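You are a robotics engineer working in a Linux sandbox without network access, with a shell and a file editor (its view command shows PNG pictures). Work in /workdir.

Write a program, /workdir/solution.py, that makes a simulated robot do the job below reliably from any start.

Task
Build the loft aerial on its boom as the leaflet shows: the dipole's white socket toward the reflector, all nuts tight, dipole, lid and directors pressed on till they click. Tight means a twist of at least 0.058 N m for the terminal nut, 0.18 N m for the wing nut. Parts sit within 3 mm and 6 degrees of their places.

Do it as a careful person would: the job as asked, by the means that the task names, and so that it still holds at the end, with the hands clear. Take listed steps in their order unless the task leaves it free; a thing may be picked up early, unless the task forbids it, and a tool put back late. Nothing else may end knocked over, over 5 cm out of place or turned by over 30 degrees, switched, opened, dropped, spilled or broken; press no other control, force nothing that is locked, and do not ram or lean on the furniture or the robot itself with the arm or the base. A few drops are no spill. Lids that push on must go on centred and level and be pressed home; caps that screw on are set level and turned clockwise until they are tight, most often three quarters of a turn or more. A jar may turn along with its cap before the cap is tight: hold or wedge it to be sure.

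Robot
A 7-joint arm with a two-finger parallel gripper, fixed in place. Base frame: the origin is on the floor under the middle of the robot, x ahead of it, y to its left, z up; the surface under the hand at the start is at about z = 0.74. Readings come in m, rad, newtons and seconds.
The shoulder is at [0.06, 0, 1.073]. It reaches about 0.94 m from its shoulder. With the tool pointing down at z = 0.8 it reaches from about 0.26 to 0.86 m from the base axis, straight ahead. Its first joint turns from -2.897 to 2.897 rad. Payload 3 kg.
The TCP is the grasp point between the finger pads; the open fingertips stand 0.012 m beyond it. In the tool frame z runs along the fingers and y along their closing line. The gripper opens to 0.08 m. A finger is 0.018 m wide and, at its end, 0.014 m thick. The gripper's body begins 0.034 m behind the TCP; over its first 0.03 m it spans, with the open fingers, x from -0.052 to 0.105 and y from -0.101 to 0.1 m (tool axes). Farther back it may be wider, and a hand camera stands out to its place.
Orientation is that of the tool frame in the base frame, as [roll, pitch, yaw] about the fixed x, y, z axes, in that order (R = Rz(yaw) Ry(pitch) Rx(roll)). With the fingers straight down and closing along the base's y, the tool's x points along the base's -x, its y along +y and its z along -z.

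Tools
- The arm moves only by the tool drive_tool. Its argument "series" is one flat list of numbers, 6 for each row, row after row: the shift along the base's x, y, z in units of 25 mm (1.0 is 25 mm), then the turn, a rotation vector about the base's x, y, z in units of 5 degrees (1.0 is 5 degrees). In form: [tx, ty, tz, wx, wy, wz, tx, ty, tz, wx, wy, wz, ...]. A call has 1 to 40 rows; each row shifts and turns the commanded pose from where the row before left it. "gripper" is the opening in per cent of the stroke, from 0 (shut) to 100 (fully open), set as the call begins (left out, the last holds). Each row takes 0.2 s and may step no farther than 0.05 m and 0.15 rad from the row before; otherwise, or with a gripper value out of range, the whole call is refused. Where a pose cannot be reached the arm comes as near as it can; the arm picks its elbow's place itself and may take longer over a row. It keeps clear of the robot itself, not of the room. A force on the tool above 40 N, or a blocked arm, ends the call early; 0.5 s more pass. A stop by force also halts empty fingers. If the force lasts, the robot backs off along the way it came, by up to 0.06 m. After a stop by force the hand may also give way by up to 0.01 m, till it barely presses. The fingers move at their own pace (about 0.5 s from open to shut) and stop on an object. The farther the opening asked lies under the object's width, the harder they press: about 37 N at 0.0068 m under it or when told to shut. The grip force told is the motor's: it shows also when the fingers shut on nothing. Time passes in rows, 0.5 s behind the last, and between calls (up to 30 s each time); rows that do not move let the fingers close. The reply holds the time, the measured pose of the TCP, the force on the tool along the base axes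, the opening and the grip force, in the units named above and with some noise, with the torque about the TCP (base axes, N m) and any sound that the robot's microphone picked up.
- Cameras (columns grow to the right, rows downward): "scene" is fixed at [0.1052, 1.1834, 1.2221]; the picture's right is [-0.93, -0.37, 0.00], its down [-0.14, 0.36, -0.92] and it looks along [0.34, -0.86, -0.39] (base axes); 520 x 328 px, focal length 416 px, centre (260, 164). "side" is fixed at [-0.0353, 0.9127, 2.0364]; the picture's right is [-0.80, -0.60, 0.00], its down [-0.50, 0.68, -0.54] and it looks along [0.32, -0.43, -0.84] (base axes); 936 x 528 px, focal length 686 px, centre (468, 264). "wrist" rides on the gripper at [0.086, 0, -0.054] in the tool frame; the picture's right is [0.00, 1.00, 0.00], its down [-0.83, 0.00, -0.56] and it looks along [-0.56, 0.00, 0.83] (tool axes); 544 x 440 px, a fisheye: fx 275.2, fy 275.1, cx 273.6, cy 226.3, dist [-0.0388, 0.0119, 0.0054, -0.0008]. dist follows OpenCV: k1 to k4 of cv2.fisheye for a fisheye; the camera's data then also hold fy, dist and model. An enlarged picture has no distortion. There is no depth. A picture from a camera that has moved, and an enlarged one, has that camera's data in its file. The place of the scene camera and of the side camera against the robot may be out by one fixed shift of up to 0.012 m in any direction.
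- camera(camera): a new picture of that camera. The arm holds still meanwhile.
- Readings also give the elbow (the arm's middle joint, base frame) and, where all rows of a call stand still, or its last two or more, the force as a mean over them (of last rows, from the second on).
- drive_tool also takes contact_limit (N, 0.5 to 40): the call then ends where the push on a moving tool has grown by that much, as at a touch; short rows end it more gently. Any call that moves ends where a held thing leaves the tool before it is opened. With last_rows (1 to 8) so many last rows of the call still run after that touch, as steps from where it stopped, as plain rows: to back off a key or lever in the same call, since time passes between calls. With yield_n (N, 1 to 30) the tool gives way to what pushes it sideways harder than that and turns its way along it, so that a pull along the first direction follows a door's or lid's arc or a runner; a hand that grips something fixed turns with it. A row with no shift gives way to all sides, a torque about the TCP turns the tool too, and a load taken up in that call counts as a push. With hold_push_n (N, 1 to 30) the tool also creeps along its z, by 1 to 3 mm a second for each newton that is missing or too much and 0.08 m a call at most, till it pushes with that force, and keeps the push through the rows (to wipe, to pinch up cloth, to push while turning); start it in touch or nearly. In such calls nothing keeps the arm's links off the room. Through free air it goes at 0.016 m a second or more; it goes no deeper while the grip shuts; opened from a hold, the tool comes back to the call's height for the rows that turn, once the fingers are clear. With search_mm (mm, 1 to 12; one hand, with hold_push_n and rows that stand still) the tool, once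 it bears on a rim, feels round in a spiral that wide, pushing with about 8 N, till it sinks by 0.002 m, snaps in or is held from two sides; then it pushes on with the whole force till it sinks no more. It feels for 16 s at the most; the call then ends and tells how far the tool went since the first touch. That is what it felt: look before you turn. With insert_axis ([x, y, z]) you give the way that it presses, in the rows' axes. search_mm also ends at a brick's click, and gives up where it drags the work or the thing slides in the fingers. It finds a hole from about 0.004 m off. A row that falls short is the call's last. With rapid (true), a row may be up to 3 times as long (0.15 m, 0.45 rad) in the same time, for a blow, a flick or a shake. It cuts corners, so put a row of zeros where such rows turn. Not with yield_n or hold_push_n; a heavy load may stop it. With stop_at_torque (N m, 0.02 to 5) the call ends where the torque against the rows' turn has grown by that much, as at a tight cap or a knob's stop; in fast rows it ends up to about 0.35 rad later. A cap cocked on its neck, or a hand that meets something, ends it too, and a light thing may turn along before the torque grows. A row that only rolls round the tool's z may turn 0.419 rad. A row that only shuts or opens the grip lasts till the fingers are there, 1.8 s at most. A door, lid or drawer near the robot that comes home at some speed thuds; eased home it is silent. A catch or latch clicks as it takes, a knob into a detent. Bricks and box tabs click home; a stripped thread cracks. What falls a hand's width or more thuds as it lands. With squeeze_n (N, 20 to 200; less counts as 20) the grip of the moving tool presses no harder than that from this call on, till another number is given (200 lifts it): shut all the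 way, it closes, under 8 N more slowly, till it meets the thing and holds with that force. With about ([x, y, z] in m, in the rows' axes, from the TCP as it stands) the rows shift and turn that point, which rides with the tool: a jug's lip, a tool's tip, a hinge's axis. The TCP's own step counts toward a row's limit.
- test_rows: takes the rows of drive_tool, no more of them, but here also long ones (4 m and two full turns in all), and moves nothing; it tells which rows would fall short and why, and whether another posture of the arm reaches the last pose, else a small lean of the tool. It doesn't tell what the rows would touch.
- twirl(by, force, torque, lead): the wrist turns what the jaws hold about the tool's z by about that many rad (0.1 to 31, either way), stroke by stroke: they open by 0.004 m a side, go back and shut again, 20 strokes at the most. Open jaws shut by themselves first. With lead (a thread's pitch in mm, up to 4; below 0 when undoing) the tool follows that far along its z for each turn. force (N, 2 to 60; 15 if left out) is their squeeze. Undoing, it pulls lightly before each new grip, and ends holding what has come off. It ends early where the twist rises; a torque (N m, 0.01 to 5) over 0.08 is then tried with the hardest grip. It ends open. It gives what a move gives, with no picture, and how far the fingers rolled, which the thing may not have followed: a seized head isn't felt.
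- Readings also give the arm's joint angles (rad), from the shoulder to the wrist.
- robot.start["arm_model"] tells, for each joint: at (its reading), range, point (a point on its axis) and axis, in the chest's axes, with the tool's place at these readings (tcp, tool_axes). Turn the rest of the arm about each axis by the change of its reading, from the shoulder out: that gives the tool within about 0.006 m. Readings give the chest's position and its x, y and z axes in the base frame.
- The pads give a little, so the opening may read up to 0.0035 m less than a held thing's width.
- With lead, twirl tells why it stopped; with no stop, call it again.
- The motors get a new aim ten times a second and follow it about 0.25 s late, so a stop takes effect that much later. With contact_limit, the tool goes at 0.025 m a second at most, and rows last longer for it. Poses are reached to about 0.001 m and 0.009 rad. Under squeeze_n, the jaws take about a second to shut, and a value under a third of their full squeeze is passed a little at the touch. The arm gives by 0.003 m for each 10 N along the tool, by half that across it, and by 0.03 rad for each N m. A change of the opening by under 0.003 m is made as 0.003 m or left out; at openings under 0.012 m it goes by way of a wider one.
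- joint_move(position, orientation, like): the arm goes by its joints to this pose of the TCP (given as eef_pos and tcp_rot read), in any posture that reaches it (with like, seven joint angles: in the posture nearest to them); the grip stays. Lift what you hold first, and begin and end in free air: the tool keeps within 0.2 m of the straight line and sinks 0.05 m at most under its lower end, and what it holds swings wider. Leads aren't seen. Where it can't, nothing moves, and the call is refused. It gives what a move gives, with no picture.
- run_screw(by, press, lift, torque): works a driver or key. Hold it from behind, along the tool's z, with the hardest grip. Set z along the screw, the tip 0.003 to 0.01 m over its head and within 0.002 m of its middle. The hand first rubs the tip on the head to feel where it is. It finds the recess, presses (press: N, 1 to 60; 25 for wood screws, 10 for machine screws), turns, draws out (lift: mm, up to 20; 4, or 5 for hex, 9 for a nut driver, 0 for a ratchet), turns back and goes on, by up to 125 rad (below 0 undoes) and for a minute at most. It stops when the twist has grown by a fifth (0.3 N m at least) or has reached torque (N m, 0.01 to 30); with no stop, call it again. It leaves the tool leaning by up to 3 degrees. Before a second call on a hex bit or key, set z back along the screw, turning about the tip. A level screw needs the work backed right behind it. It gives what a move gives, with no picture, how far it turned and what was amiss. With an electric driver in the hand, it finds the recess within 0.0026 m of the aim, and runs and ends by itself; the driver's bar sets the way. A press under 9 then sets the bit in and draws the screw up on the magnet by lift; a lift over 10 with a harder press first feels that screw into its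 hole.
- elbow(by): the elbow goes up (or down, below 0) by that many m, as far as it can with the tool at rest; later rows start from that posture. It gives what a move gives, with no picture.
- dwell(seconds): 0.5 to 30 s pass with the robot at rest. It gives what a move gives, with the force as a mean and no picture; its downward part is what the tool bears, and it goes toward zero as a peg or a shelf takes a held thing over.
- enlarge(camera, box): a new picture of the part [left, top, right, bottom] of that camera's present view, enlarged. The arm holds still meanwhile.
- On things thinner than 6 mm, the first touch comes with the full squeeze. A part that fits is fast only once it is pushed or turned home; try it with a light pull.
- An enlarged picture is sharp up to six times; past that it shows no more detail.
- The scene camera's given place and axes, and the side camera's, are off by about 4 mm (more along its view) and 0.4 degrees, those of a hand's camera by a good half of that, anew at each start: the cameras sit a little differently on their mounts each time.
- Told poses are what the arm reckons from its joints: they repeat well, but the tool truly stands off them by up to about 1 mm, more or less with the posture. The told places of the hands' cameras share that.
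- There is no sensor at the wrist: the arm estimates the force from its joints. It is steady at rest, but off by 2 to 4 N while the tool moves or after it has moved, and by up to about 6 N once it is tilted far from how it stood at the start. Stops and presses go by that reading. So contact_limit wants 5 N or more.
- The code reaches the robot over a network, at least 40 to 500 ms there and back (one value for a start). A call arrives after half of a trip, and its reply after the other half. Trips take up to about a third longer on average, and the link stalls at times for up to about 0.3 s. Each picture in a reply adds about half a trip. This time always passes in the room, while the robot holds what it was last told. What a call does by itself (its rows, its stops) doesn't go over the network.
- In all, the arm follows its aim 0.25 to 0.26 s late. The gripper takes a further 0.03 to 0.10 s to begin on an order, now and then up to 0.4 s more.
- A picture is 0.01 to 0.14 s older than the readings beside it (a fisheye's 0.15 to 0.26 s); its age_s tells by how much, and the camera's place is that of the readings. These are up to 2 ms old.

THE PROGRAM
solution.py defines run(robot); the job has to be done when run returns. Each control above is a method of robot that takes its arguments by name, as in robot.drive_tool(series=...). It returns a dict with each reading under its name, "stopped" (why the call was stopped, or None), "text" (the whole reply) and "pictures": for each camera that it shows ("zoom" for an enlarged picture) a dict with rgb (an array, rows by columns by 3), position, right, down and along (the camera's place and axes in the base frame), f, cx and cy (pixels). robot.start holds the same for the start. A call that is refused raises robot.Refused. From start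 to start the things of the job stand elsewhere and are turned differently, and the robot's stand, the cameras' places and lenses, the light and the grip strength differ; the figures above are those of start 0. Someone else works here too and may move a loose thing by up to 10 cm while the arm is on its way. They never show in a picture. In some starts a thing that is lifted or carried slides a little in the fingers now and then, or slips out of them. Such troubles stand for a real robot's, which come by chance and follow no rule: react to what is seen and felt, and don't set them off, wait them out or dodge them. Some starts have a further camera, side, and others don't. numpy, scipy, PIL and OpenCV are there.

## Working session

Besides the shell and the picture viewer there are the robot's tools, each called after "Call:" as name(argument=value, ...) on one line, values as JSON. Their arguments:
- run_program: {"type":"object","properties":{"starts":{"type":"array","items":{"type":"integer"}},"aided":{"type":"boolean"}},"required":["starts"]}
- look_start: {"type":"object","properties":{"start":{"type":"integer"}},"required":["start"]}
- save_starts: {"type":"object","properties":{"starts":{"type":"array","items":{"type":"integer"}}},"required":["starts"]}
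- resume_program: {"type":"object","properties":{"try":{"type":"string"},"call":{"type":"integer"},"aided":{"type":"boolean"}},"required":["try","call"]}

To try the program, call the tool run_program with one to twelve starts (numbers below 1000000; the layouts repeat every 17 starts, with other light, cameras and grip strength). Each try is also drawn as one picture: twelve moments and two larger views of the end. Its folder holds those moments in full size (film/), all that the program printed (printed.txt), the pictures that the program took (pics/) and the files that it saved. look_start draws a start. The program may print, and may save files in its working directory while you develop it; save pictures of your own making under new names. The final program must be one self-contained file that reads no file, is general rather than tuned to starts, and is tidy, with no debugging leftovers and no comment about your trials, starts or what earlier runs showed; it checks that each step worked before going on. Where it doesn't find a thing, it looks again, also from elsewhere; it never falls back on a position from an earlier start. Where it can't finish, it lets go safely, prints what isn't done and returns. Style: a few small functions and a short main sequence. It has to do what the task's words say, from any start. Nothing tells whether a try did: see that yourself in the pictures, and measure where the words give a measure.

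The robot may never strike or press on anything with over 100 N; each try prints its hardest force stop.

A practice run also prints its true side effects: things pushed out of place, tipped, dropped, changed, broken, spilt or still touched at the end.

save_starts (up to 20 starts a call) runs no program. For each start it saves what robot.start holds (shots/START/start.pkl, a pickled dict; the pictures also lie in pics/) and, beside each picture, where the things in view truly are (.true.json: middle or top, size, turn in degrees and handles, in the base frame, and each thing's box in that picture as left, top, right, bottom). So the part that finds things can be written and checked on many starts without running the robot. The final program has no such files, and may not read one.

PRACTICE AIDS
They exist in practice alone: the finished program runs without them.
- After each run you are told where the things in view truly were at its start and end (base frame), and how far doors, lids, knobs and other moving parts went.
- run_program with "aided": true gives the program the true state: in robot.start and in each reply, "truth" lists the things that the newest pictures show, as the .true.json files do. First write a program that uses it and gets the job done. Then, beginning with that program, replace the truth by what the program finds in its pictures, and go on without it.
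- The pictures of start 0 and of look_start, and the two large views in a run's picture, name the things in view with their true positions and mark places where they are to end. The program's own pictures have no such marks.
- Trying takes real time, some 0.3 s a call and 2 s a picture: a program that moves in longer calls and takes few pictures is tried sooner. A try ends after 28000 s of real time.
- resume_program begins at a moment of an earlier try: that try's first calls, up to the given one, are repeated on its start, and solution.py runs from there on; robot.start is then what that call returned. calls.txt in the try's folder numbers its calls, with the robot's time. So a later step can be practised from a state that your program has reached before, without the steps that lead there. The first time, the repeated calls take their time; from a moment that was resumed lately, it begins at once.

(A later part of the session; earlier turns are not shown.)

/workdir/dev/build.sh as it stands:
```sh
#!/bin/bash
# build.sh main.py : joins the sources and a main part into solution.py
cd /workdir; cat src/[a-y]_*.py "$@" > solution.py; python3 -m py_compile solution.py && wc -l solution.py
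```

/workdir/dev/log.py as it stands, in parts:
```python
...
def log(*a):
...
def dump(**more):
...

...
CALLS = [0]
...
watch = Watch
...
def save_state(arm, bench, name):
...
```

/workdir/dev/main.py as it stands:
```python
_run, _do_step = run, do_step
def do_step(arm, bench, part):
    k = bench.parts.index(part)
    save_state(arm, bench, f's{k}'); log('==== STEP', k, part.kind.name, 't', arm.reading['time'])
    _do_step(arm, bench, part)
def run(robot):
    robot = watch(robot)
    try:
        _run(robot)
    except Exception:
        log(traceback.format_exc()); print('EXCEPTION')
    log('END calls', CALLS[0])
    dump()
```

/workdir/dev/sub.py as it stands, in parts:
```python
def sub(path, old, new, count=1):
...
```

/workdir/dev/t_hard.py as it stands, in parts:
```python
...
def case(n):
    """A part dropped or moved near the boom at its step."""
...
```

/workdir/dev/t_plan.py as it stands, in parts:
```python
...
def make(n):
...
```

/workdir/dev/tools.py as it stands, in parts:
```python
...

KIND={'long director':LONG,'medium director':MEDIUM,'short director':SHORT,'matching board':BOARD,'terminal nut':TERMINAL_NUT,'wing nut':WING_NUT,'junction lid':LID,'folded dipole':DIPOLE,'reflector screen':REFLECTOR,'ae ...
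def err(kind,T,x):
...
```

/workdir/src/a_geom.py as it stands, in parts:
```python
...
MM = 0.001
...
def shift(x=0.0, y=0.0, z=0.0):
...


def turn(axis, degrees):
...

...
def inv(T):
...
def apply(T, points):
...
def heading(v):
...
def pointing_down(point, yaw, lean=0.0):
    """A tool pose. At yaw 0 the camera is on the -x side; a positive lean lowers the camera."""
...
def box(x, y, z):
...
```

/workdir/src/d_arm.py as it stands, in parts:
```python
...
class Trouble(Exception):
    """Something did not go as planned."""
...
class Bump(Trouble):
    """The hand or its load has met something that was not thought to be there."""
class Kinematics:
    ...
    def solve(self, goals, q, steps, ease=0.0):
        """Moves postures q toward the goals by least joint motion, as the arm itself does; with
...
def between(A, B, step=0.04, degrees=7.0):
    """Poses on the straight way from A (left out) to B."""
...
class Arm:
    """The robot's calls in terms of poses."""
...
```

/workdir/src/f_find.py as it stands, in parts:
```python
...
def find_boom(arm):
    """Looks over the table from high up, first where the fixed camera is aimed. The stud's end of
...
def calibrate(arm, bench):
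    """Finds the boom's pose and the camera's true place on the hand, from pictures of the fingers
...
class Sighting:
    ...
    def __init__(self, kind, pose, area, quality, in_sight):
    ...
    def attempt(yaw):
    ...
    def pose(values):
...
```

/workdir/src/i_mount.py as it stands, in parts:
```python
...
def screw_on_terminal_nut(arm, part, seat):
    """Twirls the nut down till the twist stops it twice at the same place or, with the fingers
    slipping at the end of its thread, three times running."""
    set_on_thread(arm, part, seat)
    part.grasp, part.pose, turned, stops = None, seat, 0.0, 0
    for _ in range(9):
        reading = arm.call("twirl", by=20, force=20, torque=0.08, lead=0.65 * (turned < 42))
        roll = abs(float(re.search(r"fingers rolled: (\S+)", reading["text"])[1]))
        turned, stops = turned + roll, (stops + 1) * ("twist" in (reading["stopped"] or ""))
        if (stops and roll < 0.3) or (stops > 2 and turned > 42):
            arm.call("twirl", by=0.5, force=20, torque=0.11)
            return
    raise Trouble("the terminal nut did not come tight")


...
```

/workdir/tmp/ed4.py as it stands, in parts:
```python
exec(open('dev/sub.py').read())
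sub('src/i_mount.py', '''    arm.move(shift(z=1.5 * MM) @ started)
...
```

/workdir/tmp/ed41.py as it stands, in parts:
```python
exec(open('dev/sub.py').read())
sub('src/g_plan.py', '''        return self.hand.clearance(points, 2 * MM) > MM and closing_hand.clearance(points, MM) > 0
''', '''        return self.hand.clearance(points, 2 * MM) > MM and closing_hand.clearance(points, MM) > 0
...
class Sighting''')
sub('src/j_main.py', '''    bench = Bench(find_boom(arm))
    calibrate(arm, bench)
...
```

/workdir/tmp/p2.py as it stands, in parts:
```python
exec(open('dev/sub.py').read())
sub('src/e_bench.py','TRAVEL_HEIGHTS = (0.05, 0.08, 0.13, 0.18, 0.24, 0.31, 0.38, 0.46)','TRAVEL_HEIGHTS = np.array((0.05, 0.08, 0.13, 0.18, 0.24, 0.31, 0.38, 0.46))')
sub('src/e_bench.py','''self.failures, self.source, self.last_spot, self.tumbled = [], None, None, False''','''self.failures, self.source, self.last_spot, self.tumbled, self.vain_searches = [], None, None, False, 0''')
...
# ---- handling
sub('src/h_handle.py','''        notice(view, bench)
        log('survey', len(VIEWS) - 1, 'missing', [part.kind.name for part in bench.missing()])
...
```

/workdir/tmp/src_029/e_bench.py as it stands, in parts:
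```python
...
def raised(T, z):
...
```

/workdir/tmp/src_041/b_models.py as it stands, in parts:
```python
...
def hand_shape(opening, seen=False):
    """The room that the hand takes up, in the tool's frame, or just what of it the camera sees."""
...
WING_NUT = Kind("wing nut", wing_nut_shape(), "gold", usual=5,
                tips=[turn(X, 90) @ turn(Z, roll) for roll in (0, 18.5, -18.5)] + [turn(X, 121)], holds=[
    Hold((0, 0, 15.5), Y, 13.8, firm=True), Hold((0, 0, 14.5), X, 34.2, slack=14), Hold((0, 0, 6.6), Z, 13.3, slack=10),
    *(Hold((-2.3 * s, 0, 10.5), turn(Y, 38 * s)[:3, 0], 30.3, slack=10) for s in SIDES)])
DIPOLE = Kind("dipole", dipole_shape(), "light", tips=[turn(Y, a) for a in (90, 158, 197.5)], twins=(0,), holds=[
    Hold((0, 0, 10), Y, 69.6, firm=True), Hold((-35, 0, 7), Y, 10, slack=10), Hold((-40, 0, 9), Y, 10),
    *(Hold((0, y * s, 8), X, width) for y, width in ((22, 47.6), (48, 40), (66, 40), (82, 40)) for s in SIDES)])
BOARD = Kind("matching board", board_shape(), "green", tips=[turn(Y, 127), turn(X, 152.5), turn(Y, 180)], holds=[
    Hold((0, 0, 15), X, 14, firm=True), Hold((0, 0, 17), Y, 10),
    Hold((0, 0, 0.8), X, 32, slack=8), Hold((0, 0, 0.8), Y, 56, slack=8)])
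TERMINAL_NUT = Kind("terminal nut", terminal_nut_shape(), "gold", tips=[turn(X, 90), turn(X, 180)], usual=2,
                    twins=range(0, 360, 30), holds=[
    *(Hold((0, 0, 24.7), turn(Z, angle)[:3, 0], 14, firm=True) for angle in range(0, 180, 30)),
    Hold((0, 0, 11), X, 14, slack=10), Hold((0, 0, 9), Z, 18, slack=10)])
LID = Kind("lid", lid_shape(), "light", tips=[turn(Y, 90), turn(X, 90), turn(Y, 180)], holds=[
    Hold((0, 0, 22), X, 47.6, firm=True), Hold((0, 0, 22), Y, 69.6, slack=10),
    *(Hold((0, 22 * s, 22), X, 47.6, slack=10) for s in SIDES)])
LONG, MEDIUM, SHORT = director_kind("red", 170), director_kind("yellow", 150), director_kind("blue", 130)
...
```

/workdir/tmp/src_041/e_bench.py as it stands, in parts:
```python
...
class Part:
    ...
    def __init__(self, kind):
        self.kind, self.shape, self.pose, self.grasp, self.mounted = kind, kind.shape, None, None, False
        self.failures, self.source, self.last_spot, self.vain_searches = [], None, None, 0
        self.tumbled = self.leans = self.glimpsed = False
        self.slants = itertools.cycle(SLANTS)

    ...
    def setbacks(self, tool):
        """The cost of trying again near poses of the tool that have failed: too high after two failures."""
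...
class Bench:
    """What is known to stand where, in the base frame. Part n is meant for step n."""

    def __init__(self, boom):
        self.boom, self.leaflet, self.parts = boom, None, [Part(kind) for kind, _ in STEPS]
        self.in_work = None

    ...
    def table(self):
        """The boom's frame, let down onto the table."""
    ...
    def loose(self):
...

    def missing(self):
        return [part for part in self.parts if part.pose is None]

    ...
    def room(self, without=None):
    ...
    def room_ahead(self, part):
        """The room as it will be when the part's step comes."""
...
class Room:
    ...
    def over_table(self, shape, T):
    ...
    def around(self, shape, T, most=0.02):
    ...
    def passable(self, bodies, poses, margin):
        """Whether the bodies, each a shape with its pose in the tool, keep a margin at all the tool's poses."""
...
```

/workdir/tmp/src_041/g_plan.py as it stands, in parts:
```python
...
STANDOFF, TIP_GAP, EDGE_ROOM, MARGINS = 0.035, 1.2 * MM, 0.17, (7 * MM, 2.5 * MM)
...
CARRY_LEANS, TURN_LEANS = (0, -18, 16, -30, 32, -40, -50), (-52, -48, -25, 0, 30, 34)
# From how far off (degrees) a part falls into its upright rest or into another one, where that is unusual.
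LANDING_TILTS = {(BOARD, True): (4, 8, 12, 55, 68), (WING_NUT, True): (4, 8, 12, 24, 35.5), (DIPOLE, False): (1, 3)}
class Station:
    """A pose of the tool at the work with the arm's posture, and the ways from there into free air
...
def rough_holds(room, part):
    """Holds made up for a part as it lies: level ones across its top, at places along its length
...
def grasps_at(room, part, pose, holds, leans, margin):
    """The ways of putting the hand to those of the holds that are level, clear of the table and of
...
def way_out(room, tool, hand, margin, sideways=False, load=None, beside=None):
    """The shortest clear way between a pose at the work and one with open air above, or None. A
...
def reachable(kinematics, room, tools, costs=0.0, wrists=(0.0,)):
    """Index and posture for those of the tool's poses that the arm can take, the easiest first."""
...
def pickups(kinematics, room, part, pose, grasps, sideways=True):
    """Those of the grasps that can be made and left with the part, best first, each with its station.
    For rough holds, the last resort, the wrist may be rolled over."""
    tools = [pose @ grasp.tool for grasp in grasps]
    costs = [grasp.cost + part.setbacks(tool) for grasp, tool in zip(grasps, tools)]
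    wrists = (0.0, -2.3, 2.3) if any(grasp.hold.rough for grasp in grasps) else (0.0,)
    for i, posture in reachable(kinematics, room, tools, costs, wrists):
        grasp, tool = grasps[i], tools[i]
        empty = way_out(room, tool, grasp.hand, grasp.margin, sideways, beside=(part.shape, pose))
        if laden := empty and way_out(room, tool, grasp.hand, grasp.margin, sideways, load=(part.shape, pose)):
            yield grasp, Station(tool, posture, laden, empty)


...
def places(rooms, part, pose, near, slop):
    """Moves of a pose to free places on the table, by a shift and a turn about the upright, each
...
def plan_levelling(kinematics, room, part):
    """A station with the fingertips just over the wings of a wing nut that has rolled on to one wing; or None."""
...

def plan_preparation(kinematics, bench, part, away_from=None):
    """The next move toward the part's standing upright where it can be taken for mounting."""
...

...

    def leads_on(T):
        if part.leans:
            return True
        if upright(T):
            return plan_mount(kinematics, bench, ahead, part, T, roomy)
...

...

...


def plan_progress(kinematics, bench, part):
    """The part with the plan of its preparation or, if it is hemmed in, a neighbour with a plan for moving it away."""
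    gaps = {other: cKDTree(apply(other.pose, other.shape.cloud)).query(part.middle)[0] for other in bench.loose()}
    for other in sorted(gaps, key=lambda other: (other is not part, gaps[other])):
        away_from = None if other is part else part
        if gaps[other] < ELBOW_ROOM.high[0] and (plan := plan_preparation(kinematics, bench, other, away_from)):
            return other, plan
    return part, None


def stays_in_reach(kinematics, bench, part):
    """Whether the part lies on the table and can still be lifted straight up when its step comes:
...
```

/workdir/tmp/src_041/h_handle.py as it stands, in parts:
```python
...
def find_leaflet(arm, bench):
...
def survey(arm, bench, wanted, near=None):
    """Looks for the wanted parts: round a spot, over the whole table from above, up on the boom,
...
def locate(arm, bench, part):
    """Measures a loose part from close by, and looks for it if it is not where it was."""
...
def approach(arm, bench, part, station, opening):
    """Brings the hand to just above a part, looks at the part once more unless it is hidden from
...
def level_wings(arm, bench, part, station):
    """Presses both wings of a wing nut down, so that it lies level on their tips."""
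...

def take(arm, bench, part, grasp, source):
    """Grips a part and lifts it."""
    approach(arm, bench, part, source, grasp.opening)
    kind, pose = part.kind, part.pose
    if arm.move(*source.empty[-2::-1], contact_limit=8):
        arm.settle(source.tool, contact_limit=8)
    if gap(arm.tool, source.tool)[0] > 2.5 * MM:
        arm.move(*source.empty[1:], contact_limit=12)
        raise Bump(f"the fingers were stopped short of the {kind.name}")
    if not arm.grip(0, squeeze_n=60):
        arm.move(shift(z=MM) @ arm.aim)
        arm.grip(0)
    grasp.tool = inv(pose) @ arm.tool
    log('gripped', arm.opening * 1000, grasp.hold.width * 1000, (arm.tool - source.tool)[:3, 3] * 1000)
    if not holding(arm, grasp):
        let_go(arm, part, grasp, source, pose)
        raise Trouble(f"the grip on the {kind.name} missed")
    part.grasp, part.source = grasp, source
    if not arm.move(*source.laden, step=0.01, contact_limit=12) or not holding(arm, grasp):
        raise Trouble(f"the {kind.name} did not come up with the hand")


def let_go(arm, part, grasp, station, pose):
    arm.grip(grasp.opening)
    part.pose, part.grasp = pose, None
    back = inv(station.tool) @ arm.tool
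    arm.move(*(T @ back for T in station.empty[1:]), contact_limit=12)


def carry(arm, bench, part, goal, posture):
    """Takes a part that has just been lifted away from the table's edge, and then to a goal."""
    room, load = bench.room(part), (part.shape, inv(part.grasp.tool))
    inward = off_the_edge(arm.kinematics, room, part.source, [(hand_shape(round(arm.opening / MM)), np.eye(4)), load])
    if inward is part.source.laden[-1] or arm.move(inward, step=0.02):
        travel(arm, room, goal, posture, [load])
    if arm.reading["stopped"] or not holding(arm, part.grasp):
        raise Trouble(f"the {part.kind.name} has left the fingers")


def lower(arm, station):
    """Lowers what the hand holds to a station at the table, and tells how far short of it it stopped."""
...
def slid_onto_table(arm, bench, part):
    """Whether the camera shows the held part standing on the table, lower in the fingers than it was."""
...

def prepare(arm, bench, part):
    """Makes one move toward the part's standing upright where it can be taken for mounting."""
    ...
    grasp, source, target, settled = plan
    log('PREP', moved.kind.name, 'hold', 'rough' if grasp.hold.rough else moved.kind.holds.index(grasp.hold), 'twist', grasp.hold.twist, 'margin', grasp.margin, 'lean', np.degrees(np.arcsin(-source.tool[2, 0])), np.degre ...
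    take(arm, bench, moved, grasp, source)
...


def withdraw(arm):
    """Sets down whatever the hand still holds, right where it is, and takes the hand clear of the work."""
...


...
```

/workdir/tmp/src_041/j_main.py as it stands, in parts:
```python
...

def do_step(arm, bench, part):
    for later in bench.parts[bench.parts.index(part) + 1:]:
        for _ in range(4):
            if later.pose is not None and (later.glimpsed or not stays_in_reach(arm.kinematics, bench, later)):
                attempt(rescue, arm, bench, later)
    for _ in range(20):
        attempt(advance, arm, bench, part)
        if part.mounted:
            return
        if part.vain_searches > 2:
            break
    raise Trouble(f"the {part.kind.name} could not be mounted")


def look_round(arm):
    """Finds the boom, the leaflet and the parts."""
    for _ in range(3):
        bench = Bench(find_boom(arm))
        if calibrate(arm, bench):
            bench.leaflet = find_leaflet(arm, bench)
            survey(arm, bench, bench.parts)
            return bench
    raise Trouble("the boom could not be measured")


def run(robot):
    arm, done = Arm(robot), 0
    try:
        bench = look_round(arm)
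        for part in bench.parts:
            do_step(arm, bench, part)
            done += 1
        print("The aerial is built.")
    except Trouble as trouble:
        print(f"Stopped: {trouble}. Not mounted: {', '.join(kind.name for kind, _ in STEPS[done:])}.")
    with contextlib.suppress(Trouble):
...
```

```bash
cd /workdir && cat > tmp/ed5.py <<'EOF'
exec(open('dev/sub.py').read())
sub('src/g_plan.py', '''def plan_preparation(kinematics, bench, part, away_from=None):''', '''def touches(room, part):
    """Clear poses of the shut hand, tilted every way, with its lowest tip on top of a part; each with its cost."""
    cloud, hand = apply(part.pose, part.shape.cloud), hand_shape(0)
    cloud = cloud[np.argsort(-cloud[:, 2])]
    tops = cloud[np.unique((cloud[:, :2] / 0.012).round(), axis=0, return_index=True)[1]]
    for yaw, lean, roll in itertools.product(range(0, 360, 15), (0, -20, 20, -35, 34, -50), (0, -12, 12, -24, 24)):
        T = pointing_down((0, 0, 0), heading(room.table[:3, 0]) + yaw, lean) @ turn(X, roll)
        tips = apply(T, box((-0.009, 0.009), (-0.014, 0.014), (0.012,)))
        for top in tops[::len(tops) // 24 + 1]:
            tool = shift(*top - tips[tips[:, 2] < tips[:, 2].min() + 2 * MM].mean(0)) @ T
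            if room.over_table(hand, tool) > 0 and room.around(hand, tool, MARGINS[1]) >= MARGINS[1]:
                yield tool, np.linalg.norm(top - part.middle) / 0.02 + abs(roll) / 12 + part.setbacks(tool)


def plan_drag(kinematics, room, part):
    """A station for drawing a part over the table to a free place, by a fingertip on its top; or None."""
    hand, beside = hand_shape(0), (part.shape, part.pose)
    found = sorted(touches(room, part), key=lambda touch: touch[1])[:600]
    stations = list(reachable(kinematics, room, [tool for tool, _ in found], [cost for _, cost in found], WRISTS))
    way_in = functools.cache(lambda i: way_out(room, shift(z=4 * MM) @ found[i][0], hand, MM, True, beside=beside))
    moves = (move for _, move in places([room], part, part.pose, part.middle, 0.0)
             if move[0, 0] > 0.99 and 0.025 < np.linalg.norm(move[:2, 3]) < 0.17
             and room.passable([beside], between(np.eye(4), move, 0.005), min(room.around(*beside), 0) - MM))
    for move, (i, posture) in itertools.product(itertools.islice(moves, 60), stations[:150]):
        tool = found[i][0]
        if room.passable([(hand, np.eye(4))], between(tool, move @ tool, 0.006)[::-1], MARGINS[1]) and way_in(i):
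            onward = way_out(room, move @ way_in(i)[0], hand, MARGINS[1])
            if onward and kinematics.solve(np.array(onward), [posture] * 3, 12)[1].all():
                return Station(tool, posture, onward, way_in(i))
    return None


def plan_preparation(kinematics, bench, part, away_from=None):''')
sub('src/g_plan.py', '''    wrists = (0.0, -2.3, 2.3) if any(grasp.hold.rough for grasp in grasps) else (0.0,)
''', '''    wrists = WRISTS if any(grasp.hold.rough for grasp in grasps) else WRISTS[:1]
''')
sub('src/g_plan.py', '''# From how far off''', '''WRISTS = (0.0, -2.3, 2.3)
# From how far off''')
EOF
python3 tmp/ed5.py; cat > dev/t_drag.py <<'EOF'
__n=__name__; __name__='x'; exec(open('/workdir/dev/t_hard.py').read()); __name__=__n
HARD=eval('['+open('/workdir/tmp/hardlist.txt').read()+']')
if __name__=='__main__':
  for n in HARD[int(sys.argv[1])::2]:
    b,kin,p=case(n); t=time.time()
    if p.kind is TERMINAL_NUT: continue
    for o in b.loose():
        if o is not p and cKDTree(apply(o.pose,o.shape.cloud)).query(p.middle)[0]<0.14: o.pose=shift(z=-1)@o.pose
    s=plan_drag(kin,b.room(p),p)
    print(n,p.kind.name,apply(inv(b.table),p.middle)[:2].round(3),'up %.2f'%p.pose[2,2],s and ((s.laden[0]-s.empty[0])[:3,3]@b.table[:3,:3])[:2].round(2), s and (lean(s.tool), round(np.degrees(np.arcsin(s.tool[2,1]))), round(s.posture[4],1)),round(time.time()-t),flush=True)
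EOF
(OMP_NUM_THREADS=1 timeout 570 python3 dev/t_drag.py 0 > tmp/d0.txt 2>&1 & OMP_NUM_THREADS=1 timeout 570 python3 dev/t_drag.py 1 > tmp/d1.txt 2>&1; wait); cat tmp/d[01].txt | sort -k2 | sed 's/ director//; s/terminal nut/tnut/; s/matching //; s/np.float64//; s/None None/-/'
```

```text
9 blue [0.238 0.03 ] up 1.00 - 11
118 blue [0.25 0.02] up 1.00 - 7
108 blue [0.257 0.037] up 1.00 [0.14 0.07] (-20, 22, (0.3)) 6
28 blue [0.303 0.016] up 0.00 - 7
197 blue [0.306 0.038] up 0.00 [0.13 0.11] (-20, 22, (0.5)) 7
223 blue [0.31  0.043] up 0.00 [0.09 0.08] (20, 22, (-0.1)) 6
91 dipole [ 0.11  -0.025] up 1.00 - 5
12 dipole [ 0.126 -0.019] up -0.93 - 4
185 dipole [ 0.14  -0.007] up 1.00 [-0.05 -0.13] (-50, 0, (-1.8)) 5
71 dipole [-0.015  0.001] up 1.00 [-0.17  0.  ] (-50, -8, (-1.1)) 6
30 dipole [0.014 0.076] up 1.00 - 6
92 lid [ 0.125 -0.011] up 0.00 [ 0.07 -0.08] (-20, 0, (0.9)) 8
86 lid [ 0.131 -0.044] up 1.00 [ 0.02 -0.05] (0, 24, (1.0)) 11
69 lid [ 0.148 -0.03 ] up 1.00 [ 0.03 -0.04] (0, -12, (-0.4)) 12
175 lid [ 0.167 -0.022] up 1.00 [ 0.05 -0.09] (0, -12, (-0.5)) 10
59 lid [ 0.215 -0.001] up 1.00 [0.08 0.13] (-20, 0, (0.1)) 6
138 lid [-0.016 -0.059] up 1.00 - 8
225 lid [-0.033 -0.051] up 1.00 [-0.11 -0.1 ] (-35, 0, (-0.5)) 31
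63 lid [-0.036 -0.005] up 1.00 [-0.15 -0.01] (-35, 0, (-0.5)) 9
7 lid [0.084 0.074] up 1.00 [0.11 0.03] (-20, -22, (0.3)) 9
45 lid [0.089 0.046] up 1.00 [0.11 0.04] (34, 20, (0.7)) 11
231 lid [0.09  0.032] up 1.00 - 11
145 lid [0.108 0.053] up 0.00 [0.07 0.03] (0, 0, (0.5)) 8
16 lid [0.153 0.057] up 1.00 [0.04 0.07] (-20, 0, (0.5)) 8
89 lid [0.155 0.016] up 1.00 [0.14 0.09] (-20, 22, (0.5)) 9
6 lid [0.185 0.016] up 1.00 [-0.01  0.13] (-20, 0, (0.0)) 7
19 board [ 0.109 -0.034] up 1.00 - 4
70 board [ 0.143 -0.024] up 1.00 - 3
60 board [ 0.202 -0.01 ] up 1.00 [-0.01  0.07] (-35, 0, (0.1)) 3
8 board [-0.015 -0.019] up 1.00 - 5
61 board [-0.045  0.036] up 1.00 - 5
22 board [0.036 0.08 ] up -1.00 - 11
67 board [0.054 0.079] up -0.60 - 9
143 board [0.07  0.088] up 1.00 - 4
78 board [0.083 0.04 ] up 1.00 - 5
35 board [0.161 0.04 ] up 1.00 [0.03 0.04] (20, 22, (0.2)) 4
90 board [0.164 0.036] up -0.60 [0.03 0.05] (-20, 22, (0.5)) 7
105 red [ 0.136 -0.013] up 0.00 [-0.04 -0.16] (-35, 10, (-2.6)) 13
123 red [ 0.178 -0.017] up 1.00 [-0.    0.14] (0, -12, (-0.3)) 7
15 red [0.124 0.022] up 1.00 - 12
166 red [0.162 0.016] up 1.00 [ 0.09 -0.11] (-50, -15, (2.5)) 9
213 red [0.174 0.005] up 1.00 [0.02 0.1 ] (-20, 0, (0.1)) 8
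84 red [0.182 0.057] up 0.00 [0.07 0.05] (-35, 0, (0.6)) 9
112 wing nut [ 0.015 -0.052] up 0.00 [ 0.12 -0.02] (0, -24, (-0.3)) 3
25 wing nut [ 0.067 -0.014] up 1.00 [ 0.01 -0.08] (-50, 8, (-2.3)) 2
132 wing nut [-0.012  0.062] up 1.00 - 3
36 wing nut [-0.017  0.062] up 0.00 - 2
164 wing nut [-0.031  0.115] up 0.00 - 3
127 wing nut [-0.034 -0.094] up 0.00 - 2
88 wing nut [-0.036  0.083] up 0.00 - 3
11 wing nut [-0.036 -0.016] up 0.00 - 3
167 wing nut [-0.038  0.048] up 0.00 - 2
3 wing nut [-0.04  -0.025] up 1.00 - 2
111 wing nut [-0.046  0.009] up 0.00 - 3
162 wing nut [-0.09   0.006] up 0.00 [-0.12 -0.06] (-50, 0, (-0.6)) 2
171 wing nut [0.018 0.078] up 0.00 [0.16 0.05] (-35, 10, (0.6)) 2
149 wing nut [0.059 0.052] up 0.00 [0.14 0.05] (0, -24, (0.2)) 3
173 wing nut [0.069 0.012] up 0.00 [-0.01  0.09] (-35, 19, (0.4)) 3
14 yellow [ 0.085 -0.019] up 1.00 - 12
181 yellow [ 0.094 -0.009] up 0.00 - 15
21 yellow [ 0.164 -0.012] up 0.00 [ 0.05 -0.14] (-50, -8, (2.5)) 11
104 yellow [ 0.27  -0.016] up 1.00 - 5
122 yellow [ 0.278 -0.036] up 1.00 [ 0.08 -0.08] (-35, 19, (2.2)) 5
203 yellow [0.097 0.039] up 0.00 - 13
77 yellow [0.127 0.036] up 0.00 - 12
50 yellow [0.143 0.092] up 0.00 [0.11 0.01] (-35, 0, (0.4)) 9
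124 yellow [0.157 0.045] up 0.00 - 11
146 yellow [0.205 0.037] up -1.00 - 8
```

```bash
cd /workdir && cat > tmp/ed6.py <<'EOF'
exec(open('dev/sub.py').read())
sub('src/g_plan.py', '''    """The part with the plan of its preparation or, if it is hemmed in, a neighbour with a plan for moving it away."""
    gaps = {other: cKDTree(apply(other.pose, other.shape.cloud)).query(part.middle)[0] for other in bench.loose()}
    for other in sorted(gaps, key=lambda other: (other is not part, gaps[other])):
''', '''    """The part with the plan of its preparation or, if it is hemmed in, a neighbour with a plan for
    moving it away. For the wing nut's sake, that may be the reflector, which nothing holds as yet."""
    movable = bench.loose() + [other for other in bench.parts[:1] if other.mounted and part.kind is WING_NUT]
    gaps = {other: cKDTree(apply(other.pose, other.shape.cloud)).query(part.middle)[0] for other in movable}
    for other in sorted(gaps, key=lambda other: (other is not part, other.mounted, gaps[other])):
''')
sub('src/h_handle.py', '''        if part.leans:
            return
        side = next''', '''        if part.leans or part.mounted:
            return
        side = next''')
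sub('src/h_handle.py', "    part.grasp, part.source = grasp, source\n", "    part.grasp, part.source, part.mounted = grasp, source, False\n")
s=open('src/h_handle.py').read()
a=s.index('def prepare('); b=s.index('def withdraw(')
old=s[a:b]
logline=[l for l in old.split('\n') if "log('PREP'" in l][0].replace('moved.','part.')
new='''def relocate(arm, bench, part, grasp, source, target, settled):
    """Takes a part to another place on the table, turning it on the way if the grasp is meant for that."""
'''+logline+'''
    take(arm, bench, part, grasp, source)
    carry(arm, bench, part, target.laden[-1], target.posture)
    early = bool(lower(arm, target) > (max(0.025, part.kind.radius) if part.leans or grasp.hold.rough else 0.005))
    if early and not slid_onto_table(arm, bench, part):
        raise Bump(f"the {part.kind.name} touched down early")
    let_go(arm, part, grasp, target, settled)
    part.failures.clear()
    part.tumbled, part.leans, part.glimpsed = part.tumbled or early or grasp.hold.rough, False, True


def drag(arm, bench, part, station):
    """Draws a part over the table, with a fingertip pressed lightly on its top."""
    log('DRAG', part.kind.name, apply(inv(bench.table), part.middle), (station.laden[0] - station.empty[0])[:3, 3] @ bench.table[:3, :3], station.tool[2, :3], station.posture)
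    approach(arm, bench, part, station, 0.0)
    way, back = (station.laden[0] - station.empty[0])[:3, 3], station.empty
    if arm.move(*station.empty[-2::-1], contact_limit=8):
        arm.move(shift(z=-6 * MM) @ station.tool, step=0.001, contact_limit=5)
        touch = arm.aim
        if arm.move(shift(*way) @ touch, step=0.003, hold_push_n=6, insert_axis=[0, 0, -1], contact_limit=15):
            back = station.laden
        part.pose, part.last_spot = shift(*(arm.tool - touch)[:2, 3]) @ part.pose, part.middle
        arm.move(raised(arm.aim, back[0][2, 3]), contact_limit=12)
    arm.move(*back[1:], contact_limit=12)
    part.tumbled, part.leans, part.glimpsed = True, False, True


def prepare(arm, bench, part):
    """Makes one move toward the part's standing upright where it can be taken for mounting."""
    if station := plan_levelling(arm.kinematics, bench.room(part), part):
        return level_wings(arm, bench, part, station)
    moved, plan = plan_progress(arm.kinematics, bench, part)
    if moved is not part:
        locate(arm, bench, moved)
        if plan := plan_preparation(arm.kinematics, bench, moved, part):
            relocate(arm, bench, moved, *plan)
        return locate(arm, bench, moved)
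    if plan:
        return relocate(arm, bench, part, *plan)
    if station := plan_drag(arm.kinematics, bench.room(part), part):
        return drag(arm, bench, part, station)
    part.failures.clear()
    raise Trouble(f"the hand cannot get at the {part.kind.name}")


'''
open('src/h_handle.py','w').write(s[:a]+new+s[b:])
sub('src/e_bench.py', '''    def __init__(self, boom):
''', '''    def __init__(self, boom=None):
''')
sub('src/e_bench.py', '''    def missing(self):''', '''    def left_to_mount(self):
        return [part for part in self.parts if not part.mounted]

    def missing(self):''')
s=open('src/j_main.py').read()
a=s.index('def do_step(')
new='''def do_step(arm, bench, part):
    """Works on a part till it is mounted, or till an earlier one has had to come off again."""
    for later in bench.parts[bench.parts.index(part) + 1:]:
        for _ in range(4):
            if later.pose is not None and (later.glimpsed or not stays_in_reach(arm.kinematics, bench, later)):
                attempt(rescue, arm, bench, later)
    while bench.left_to_mount()[:1] == [part]:
        if part.tries >= 24 or part.vain_searches > 2:
            raise Trouble(f"the {part.kind.name} could not be mounted")
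        part.tries += 1
        attempt(advance, arm, bench, part)


def look_round(arm, bench):
    """Finds the boom, the leaflet and the parts."""
    for _ in range(3):
        bench.boom = find_boom(arm)
        if calibrate(arm, bench):
            bench.leaflet = find_leaflet(arm, bench)
            return survey(arm, bench, bench.parts)
    raise Trouble("the boom could not be measured")


def run(robot):
    arm, bench = Arm(robot), Bench()
    try:
        look_round(arm, bench)
        while bench.left_to_mount():
            do_step(arm, bench, bench.left_to_mount()[0])
        print("The aerial is built.")
    except Trouble as trouble:
        print(f"Stopped: {trouble}. Not mounted: {', '.join(part.kind.name for part in bench.left_to_mount())}.")
    with contextlib.suppress(Trouble):
        withdraw(arm)
'''
open('src/j_main.py','w').write(s[:a]+new)
sub('src/e_bench.py', "self.failures, self.source, self.last_spot, self.vain_searches = [], None, None, 0", "self.failures, self.source, self.last_spot, self.vain_searches, self.tries = [], None, None, 0, 0")
EOF
python3 tmp/ed6.py; sed -n '/^def identify/,$p' src/f_find.py
```

```text
def identify(view, bench, others, kinds, tumbled, spot, reach):
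    """The likeliest sighting near a spot of one of the kinds, in a usual rest unless it has tumbled."""
    open_sight = view.uncovered(others + view.hand())
    sightings = [sighting for kind in kinds for rest in kind.rests[:None if kind in tumbled else kind.usual]
                 for sighting in search(view, open_sight, bench.table, kind, rest, spot, reach + 0.4 * kind.radius)]
    most = max(sighting.area * (sighting.in_sight > 0.5) for sighting in sightings)
    likely = [sighting for sighting in sightings if sighting.area > 0.7 * most and sighting.quality > 0.25]
    for sighting in likely:
        kind = sighting.kind
        sighting.pose, sighting.edges = refine(view, kind, sighting.pose, others, max(3.0, 40 * kind.radius))
        seen_edges = len(outline(view, kind.shape, sighting.pose, others))
        sighting.weight = sighting.area * (sighting.edges - 0.5) * seen_edges
    log('   hyp', [(s.kind.name[:3], round(np.degrees(np.arccos(np.clip(s.pose[2, 2], -1, 1)))), round(57 * s.pose[2, 0]), round(float(s.area * 1e4), 1), round(float(s.quality), 2), round(s.edges, 2), round(float(s.weight * 1e2), 1)) for s in sightings if s.edges])
    return max(sightings, key=lambda sighting: (sighting.sure, sighting.weight))


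def spot_leaflet(view, bench):
    """The leaflet's pose as a wide view shows it, or None."""
    spot, open_sight = apply(bench.table, (0.2, 0.29, 0)), view.uncovered(bench.things() + view.hand())
    for reach in (0.14, 0.06, 0.03, 0.02):
        found = search(view, open_sight, bench.table, SHEET, SHEET.rests[0], spot, reach)[0]
        spot = apply(found.pose, SHEET.middle) * (1, 1, 0) + spot * Z
    pose, share = refine(view, SHEET, found.pose, bench.things(), 10.0)
    log('leaflet', found.quality, found.in_sight, share, check(SHEET, pose))
    return pose if found.quality > 0.6 and found.in_sight > 0.6 and share > 0.6 else None


def on_bench(bench, kind, points):
    """Whether the middle of such a part may be at the points. The large ones may reach over to
    the next table, which holds other things."""
    x, y, _ = apply(inv(bench.table), points).T
    return (x > (-0.5 if kind.radius > 0.1 else -0.35)) & (x < WALL_X - 0.01) & (y > TABLE_FRONT) & (y < WALL_Y - 0.01)


def patches(view, bench, kind):
    """The middles of the unexplained patches of a kind's colour, the largest first."""
    cell, frame = 0.002, bench.table @ shift(0.2, 0.0, 0.01)
    cells = np.arange(-0.7, 0.7, cell)
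    laid = view.top_view(view.colour(kind.colour) * view.uncovered(bench.things() + view.hand()), frame, cells)
    _, _, stats, middles = cv2.connectedComponentsWithStats(np.uint8(cv2.GaussianBlur(laid, (0, 0), 1.0) > 0.5))
    areas = stats[1:, cv2.CC_STAT_AREA] * cell ** 2
    spots = apply(frame, np.c_[middles[1:] * cell + cells[0], np.zeros(len(areas))])
    likely = (areas > 0.0035 * kind.radius) & on_bench(bench, kind, spots)
    return spots[likely][np.argsort(-areas[likely])]


def in_view(view, kind, pose, blockers):
    """The share of a part that a view should show."""
    points = apply(pose, kind.shape.cloud)
    shown = view.shows(view.project(points))
    for shape, T in view.hand() + blockers:
        shown[shown] = ~shape.hides(apply(inv(T), points[shown]), apply(inv(T), view.eye))
    return shown.mean()


def notice(view, bench):
    """Forgets the loose parts that the view shows to be gone, and finds in it those that are missing."""
    for part in bench.loose():
        others = bench.things(part)
        if in_view(view, part.kind, part.pose, others) > 0.7:
            pose, share = refine(view, part.kind, part.pose, others)
            if share <= 0.5: log('FORGET', part.kind.name, share, check(part.kind, part.pose))
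            part.pose = pose
            if share <= 0.5:
                part.lose(part.middle)
    for kinds in LOOK_ALIKES:
        tried = []
        while len(tried) < 10 and (missing := {part.kind: part for part in bench.missing() if part.kind in kinds}):
            spots = [spot for spot in patches(view, bench, kinds[-1])
                     if all(np.linalg.norm(spot - t) > 0.01 for t in tried)]
            if not spots:
                break
            tried.append(spots[0])
            tumbled = {part.kind for part in bench.missing() if part.tumbled}
            found = identify(view, bench, bench.things(), kinds, tumbled, spots[0], 0.008)
            log('   try', found.kind.name, found.sure, found.quality, found.in_sight, found.edges, apply(inv(bench.table), spots[0])[:2])
            middle = apply(found.pose, found.kind.middle)
            if found.sure and found.kind in missing and on_bench(bench, found.kind, middle):
                part = missing[found.kind]
                part.pose, part.glimpsed = found.pose, found.in_sight < 0.8
                log('found', found.kind.name, found.quality, found.in_sight, found.edges, check(found.kind, found.pose))


# ---------------------------------------------------------------- finding a part that lies on or against other things

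def colour_volume(views, kind, others, corner, cell, size):
    """For each cell of a block of space, how far the views agree (-1 to 1) that it holds something
    of a kind's colour, or a tube."""
    grid = corner + cell * np.moveaxis(np.indices(size), 0, -1).reshape(size[0], -1, 3)
    total = 0.0
    for view in views:
        evidence = np.dstack([2 * view.colour(name) - 0.8 for name in (kind.colour, "light")])
        evidence *= view.uncovered(others + view.hand())[..., None]
        total += cv2.remap(evidence, view.project(grid).astype(np.float32), None, cv2.INTER_LINEAR) - 0.2
    volume = gaussian_filter(total.reshape(*size, 2) / len(views), (0.7, 0.7, 0.7, 0))
    return volume - 0.8 * gaussian_filter(np.maximum(volume, 0), (3, 3, 3, 0))


def coloured_points(kind, rng):
    """Points about a part's middle on its solids of its own colour (layer 0) and on its tubes (layer 1)."""
    found = []
    for solid, colour in zip(kind.shape.solids, kind.shape.colours):
        look = {**LOOKS_LIKE, "mirror": "light"}.get(colour, colour)
        if look in (kind.colour, "tube"):
            points = rng.choice(face_points(ConvexHull(solid), 0.7 * MM), int(np.ptp(solid, axis=0).max() / MM * 10))
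            found.append(np.c_[points - kind.middle, np.full(len(points), look == "tube")])
    chosen = rng.permutation(np.vstack(found))[:160]
    return np.float32(chosen[:, :3]), np.int32(chosen[:, 3])


def guess_poses(views, kind, others, spot, reach=0.2, cell=0.003):
    """Poses, unlike each other, in which a part would fill the cells of its colour round a spot."""
    corner, size = np.r_[spot[:2] - reach, TABLE_Z - cell], (int(2 * reach / cell),) * 2 + (int(0.18 / cell),)
    volume, rng = colour_volume(views, kind, others, corner, cell, size), np.random.default_rng(0)
    points, layers = coloured_points(kind, rng)

    def score(turns, middles):
        turned = points @ np.float32(turns.as_matrix()).transpose(0, 2, 1)
        cells = (turned + np.float32(middles - corner)[:, None]) / cell
        i, j, k = np.moveaxis(np.clip(np.int32(cells + 0.5), 0, np.int32(size) - 1), -1, 0)
        return np.where(k > 0, volume[i, j, k, layers], -1).mean(1)

    filled = corner + cell * np.argwhere(volume[..., 0] >= volume[..., 0].max() - 0.5 * abs(volume[..., 0].max()))
    turns = Rotation.random(60000, random_state=0)
    middles = rng.choice(filled, len(turns)) - turns.apply(rng.choice(points[layers == 0], len(turns)))
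    best = np.argsort(-score(turns, middles))[:600]
    turn_steps = np.minimum(0.6, 0.02 / np.ptp(points, axis=0)[[1, 0, 1]])
    for spread in np.geomspace(2, 0.15, 24):
        copies, steps = np.repeat(best, 20), spread * rng.normal(size=(20 * len(best), 6))
        steps[::20] = 0
        turns = turns[copies] * Rotation.from_rotvec(steps[:, 3:] * turn_steps)
        middles = middles[copies] + 0.006 * steps[:, :3]
        scores = score(turns, middles)
        best = scores.reshape(-1, 20).argmax(1) + 20 * np.arange(len(best))
    poses = []
    for i in best[np.argsort(-scores[best])]:
        T = nudge(np.r_[middles[i], turns[i].as_rotvec()]) @ shift(*-kind.middle)
        gaps = (gap(T, other @ twin) for other in poses for twin in kind.twins)
        if len(poses) < 32 and all(distance > 0.008 or angle > 15 for distance, angle in gaps):
            poses.append(T)
    return poses


def find_in_space(views, bench, part, spot):
    """Gives the part the pose near a spot that best fits its edges to several views, whichever way
    up and on whatever it lies, if there is a good one."""
    kind, others, room, most = part.kind, bench.things(part), bench.room(part), 0.0
    for guess in guess_poses(views, kind, others + [(FLOOR, bench.table)], spot):
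        values, share = fit(lambda at: [(view, kind.shape, about_middle(kind, guess, at), view.hand() + others)
                                        for view in views],
                            (6 * MM,) * 3 + (0.4,) * 3, (4, 3, 2, 1.2, 0.7, 0.35))
        pose = about_middle(kind, guess, values)
        over_table, from_things = room.over_table(kind.shape, pose), room.around(kind.shape, pose)
        off_rest = min(np.abs(np.abs(pose[2, :3]) - np.abs(rest[2, :3])).max() for rest in kind.rests)
        leans = bool(over_table > 2.5 * MM or off_rest > 0.07)
        seen_edges = sum(len(outline(view, kind.shape, pose, view.hand() + others)) for view in views)
        weight = (share - 0.7) * seen_edges - 15 * (leans and from_things > 5 * MM)
        if share > 0.55: log('   space', kind.name, round(share, 2), round(weight), round(over_table * 1000, 1), round(from_things * 1000, 1), 'seen', round(np.mean([in_view(view, kind, pose, others) for view in views]), 2), check(kind, pose))
        if (weight > most and abs(min(over_table, from_things)) < 5 * MM
                and on_bench(bench, kind, apply(pose, kind.middle))
                and np.mean([in_view(view, kind, pose, others) for view in views]) > 0.3):
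            part.pose, part.leans, most = pose, leans, weight
```

```bash
cd /workdir && python3 - <<'EOF'
exec(open('dev/sub.py').read())
s=open('src/h_handle.py').read()
a=s.index('    way, back = (station.laden[0]'); b=s.index('def prepare(')
new='''    way, back = (station.laden[0] - station.empty[0])[:3, 3], station.empty[1:]
    if arm.move(*station.empty[-2::-1], contact_limit=8):
        arm.move(shift(z=-6 * MM) @ station.tool, step=0.001, contact_limit=5)
        touch = arm.aim
        free = arm.move(shift(*way) @ touch, step=0.003, hold_push_n=6, insert_axis=[0, 0, -1], contact_limit=15)
        part.pose = shift(*(arm.tool - touch)[:2, 3]) @ part.pose
        back = [raised(arm.aim, station.empty[0][2, 3]), *(station.laden if free else station.empty)]
    arm.move(*back, contact_limit=12)
    part.tumbled, part.leans, part.glimpsed = True, False, True


'''
open('src/h_handle.py','w').write(s[:a]+new+s[b:])
EOF
cat > dev/t_nores.py <<'EOF'
__n=__name__; __name__='x'; exec(open('/workdir/dev/t_hard.py').read()); __name__=__n
for n in range(int(sys.argv[1]),17,2):
    b,kin=make(n); out=[]
    for k,p in enumerate(b.parts):
        if abs(apply(inv(b.table),p.middle)[1])<0.13 and not stays_in_reach(kin,b,p):
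            room=b.room_ahead(p)
            g=any(any(pickups(kin,room,p,p.pose,grasps_at(room,p,p.pose,h,CARRY_LEANS,m))) for h,m in ((p.kind.holds,MARGINS[1]),(list(rough_holds(room,p)),MM)))
            if not g: out.append(f"{k}:{p.kind.name} {apply(inv(b.table),p.middle)[:2].round(2)} {'DRAG' if plan_drag(kin,room,p) else 'no'}")
    print(n,out,flush=True)
EOF
(OMP_NUM_THREADS=1 timeout 570 python3 dev/t_nores.py 0 > tmp/d0.txt 2>&1 & OMP_NUM_THREADS=1 timeout 570 python3 dev/t_nores.py 1 > tmp/d1.txt 2>&1; wait); cat tmp/d[01].txt | sort -n | sed 's/ director//g; s/terminal nut/tnut/g; s/matching //g'
```

```text
0 []
1 ['6:lid [0.09 0.07] DRAG']
2 ['6:lid [0.02 0.12] DRAG']
3 []
4 ['5:tnut [ 0.17 -0.02] no']
5 ['3:board [0.15 0.06] DRAG']
6 []
7 []
8 ['1:wing nut [-0.03 -0.09] no', '6:lid [-0.04  0.09] no']
9 ['5:tnut [ 0.01 -0.08] no', '13:blue [0.33 0.07] DRAG']
10 []
11 []
12 []
13 ['5:tnut [0.12 0.1 ] no', '13:blue [0.25 0.06] no']
14 []
15 ['2:dipole [-0.03  0.1 ] DRAG']
16 ['3:board [0.1  0.05] no']
```

```bash
cd /workdir && cat > dev/nores.py <<'EOF'
LEFT = {(LID, 0.09, 0.07), (LID, 0.02, 0.12), (BOARD, 0.15, 0.06), (WING_NUT, -0.03, -0.09), (SHORT, 0.33, 0.07), (DIPOLE, -0.03, 0.1)}
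WATCHED = []
_stays = stays_in_reach
def stays_in_reach(kinematics, bench, part):
    x, y, _ = apply(inv(bench.table), part.middle)
    if not part.tries and any(kind is part.kind and np.hypot(x - a, y - b) < 0.012 for kind, a, b in LEFT):
        if part not in WATCHED: WATCHED.append(part); log('LEFT', part.kind.name, x, y)
        return True
    return _stays(kinematics, bench, part)
_run, _do_step = run, do_step
class Enough(Exception): pass
def do_step(arm, bench, part):
    k = bench.parts.index(part)
    if WATCHED and all(p.mounted for p in WATCHED): raise Enough
    save_state(arm, bench, f's{k}'); log('==== STEP', k, part.kind.name, 't', arm.reading['time'])
    _do_step(arm, bench, part)
def run(robot):
    robot = watch(robot)
    try:
        _run(robot)
    except Enough: print('enough')
    except Exception:
        log(traceback.format_exc()); print('EXCEPTION')
    log('END calls', CALLS[0])
    dump()
EOF
bash dev/build.sh dev/log.py dev/nores.py
```

```text
2176 solution.py
```

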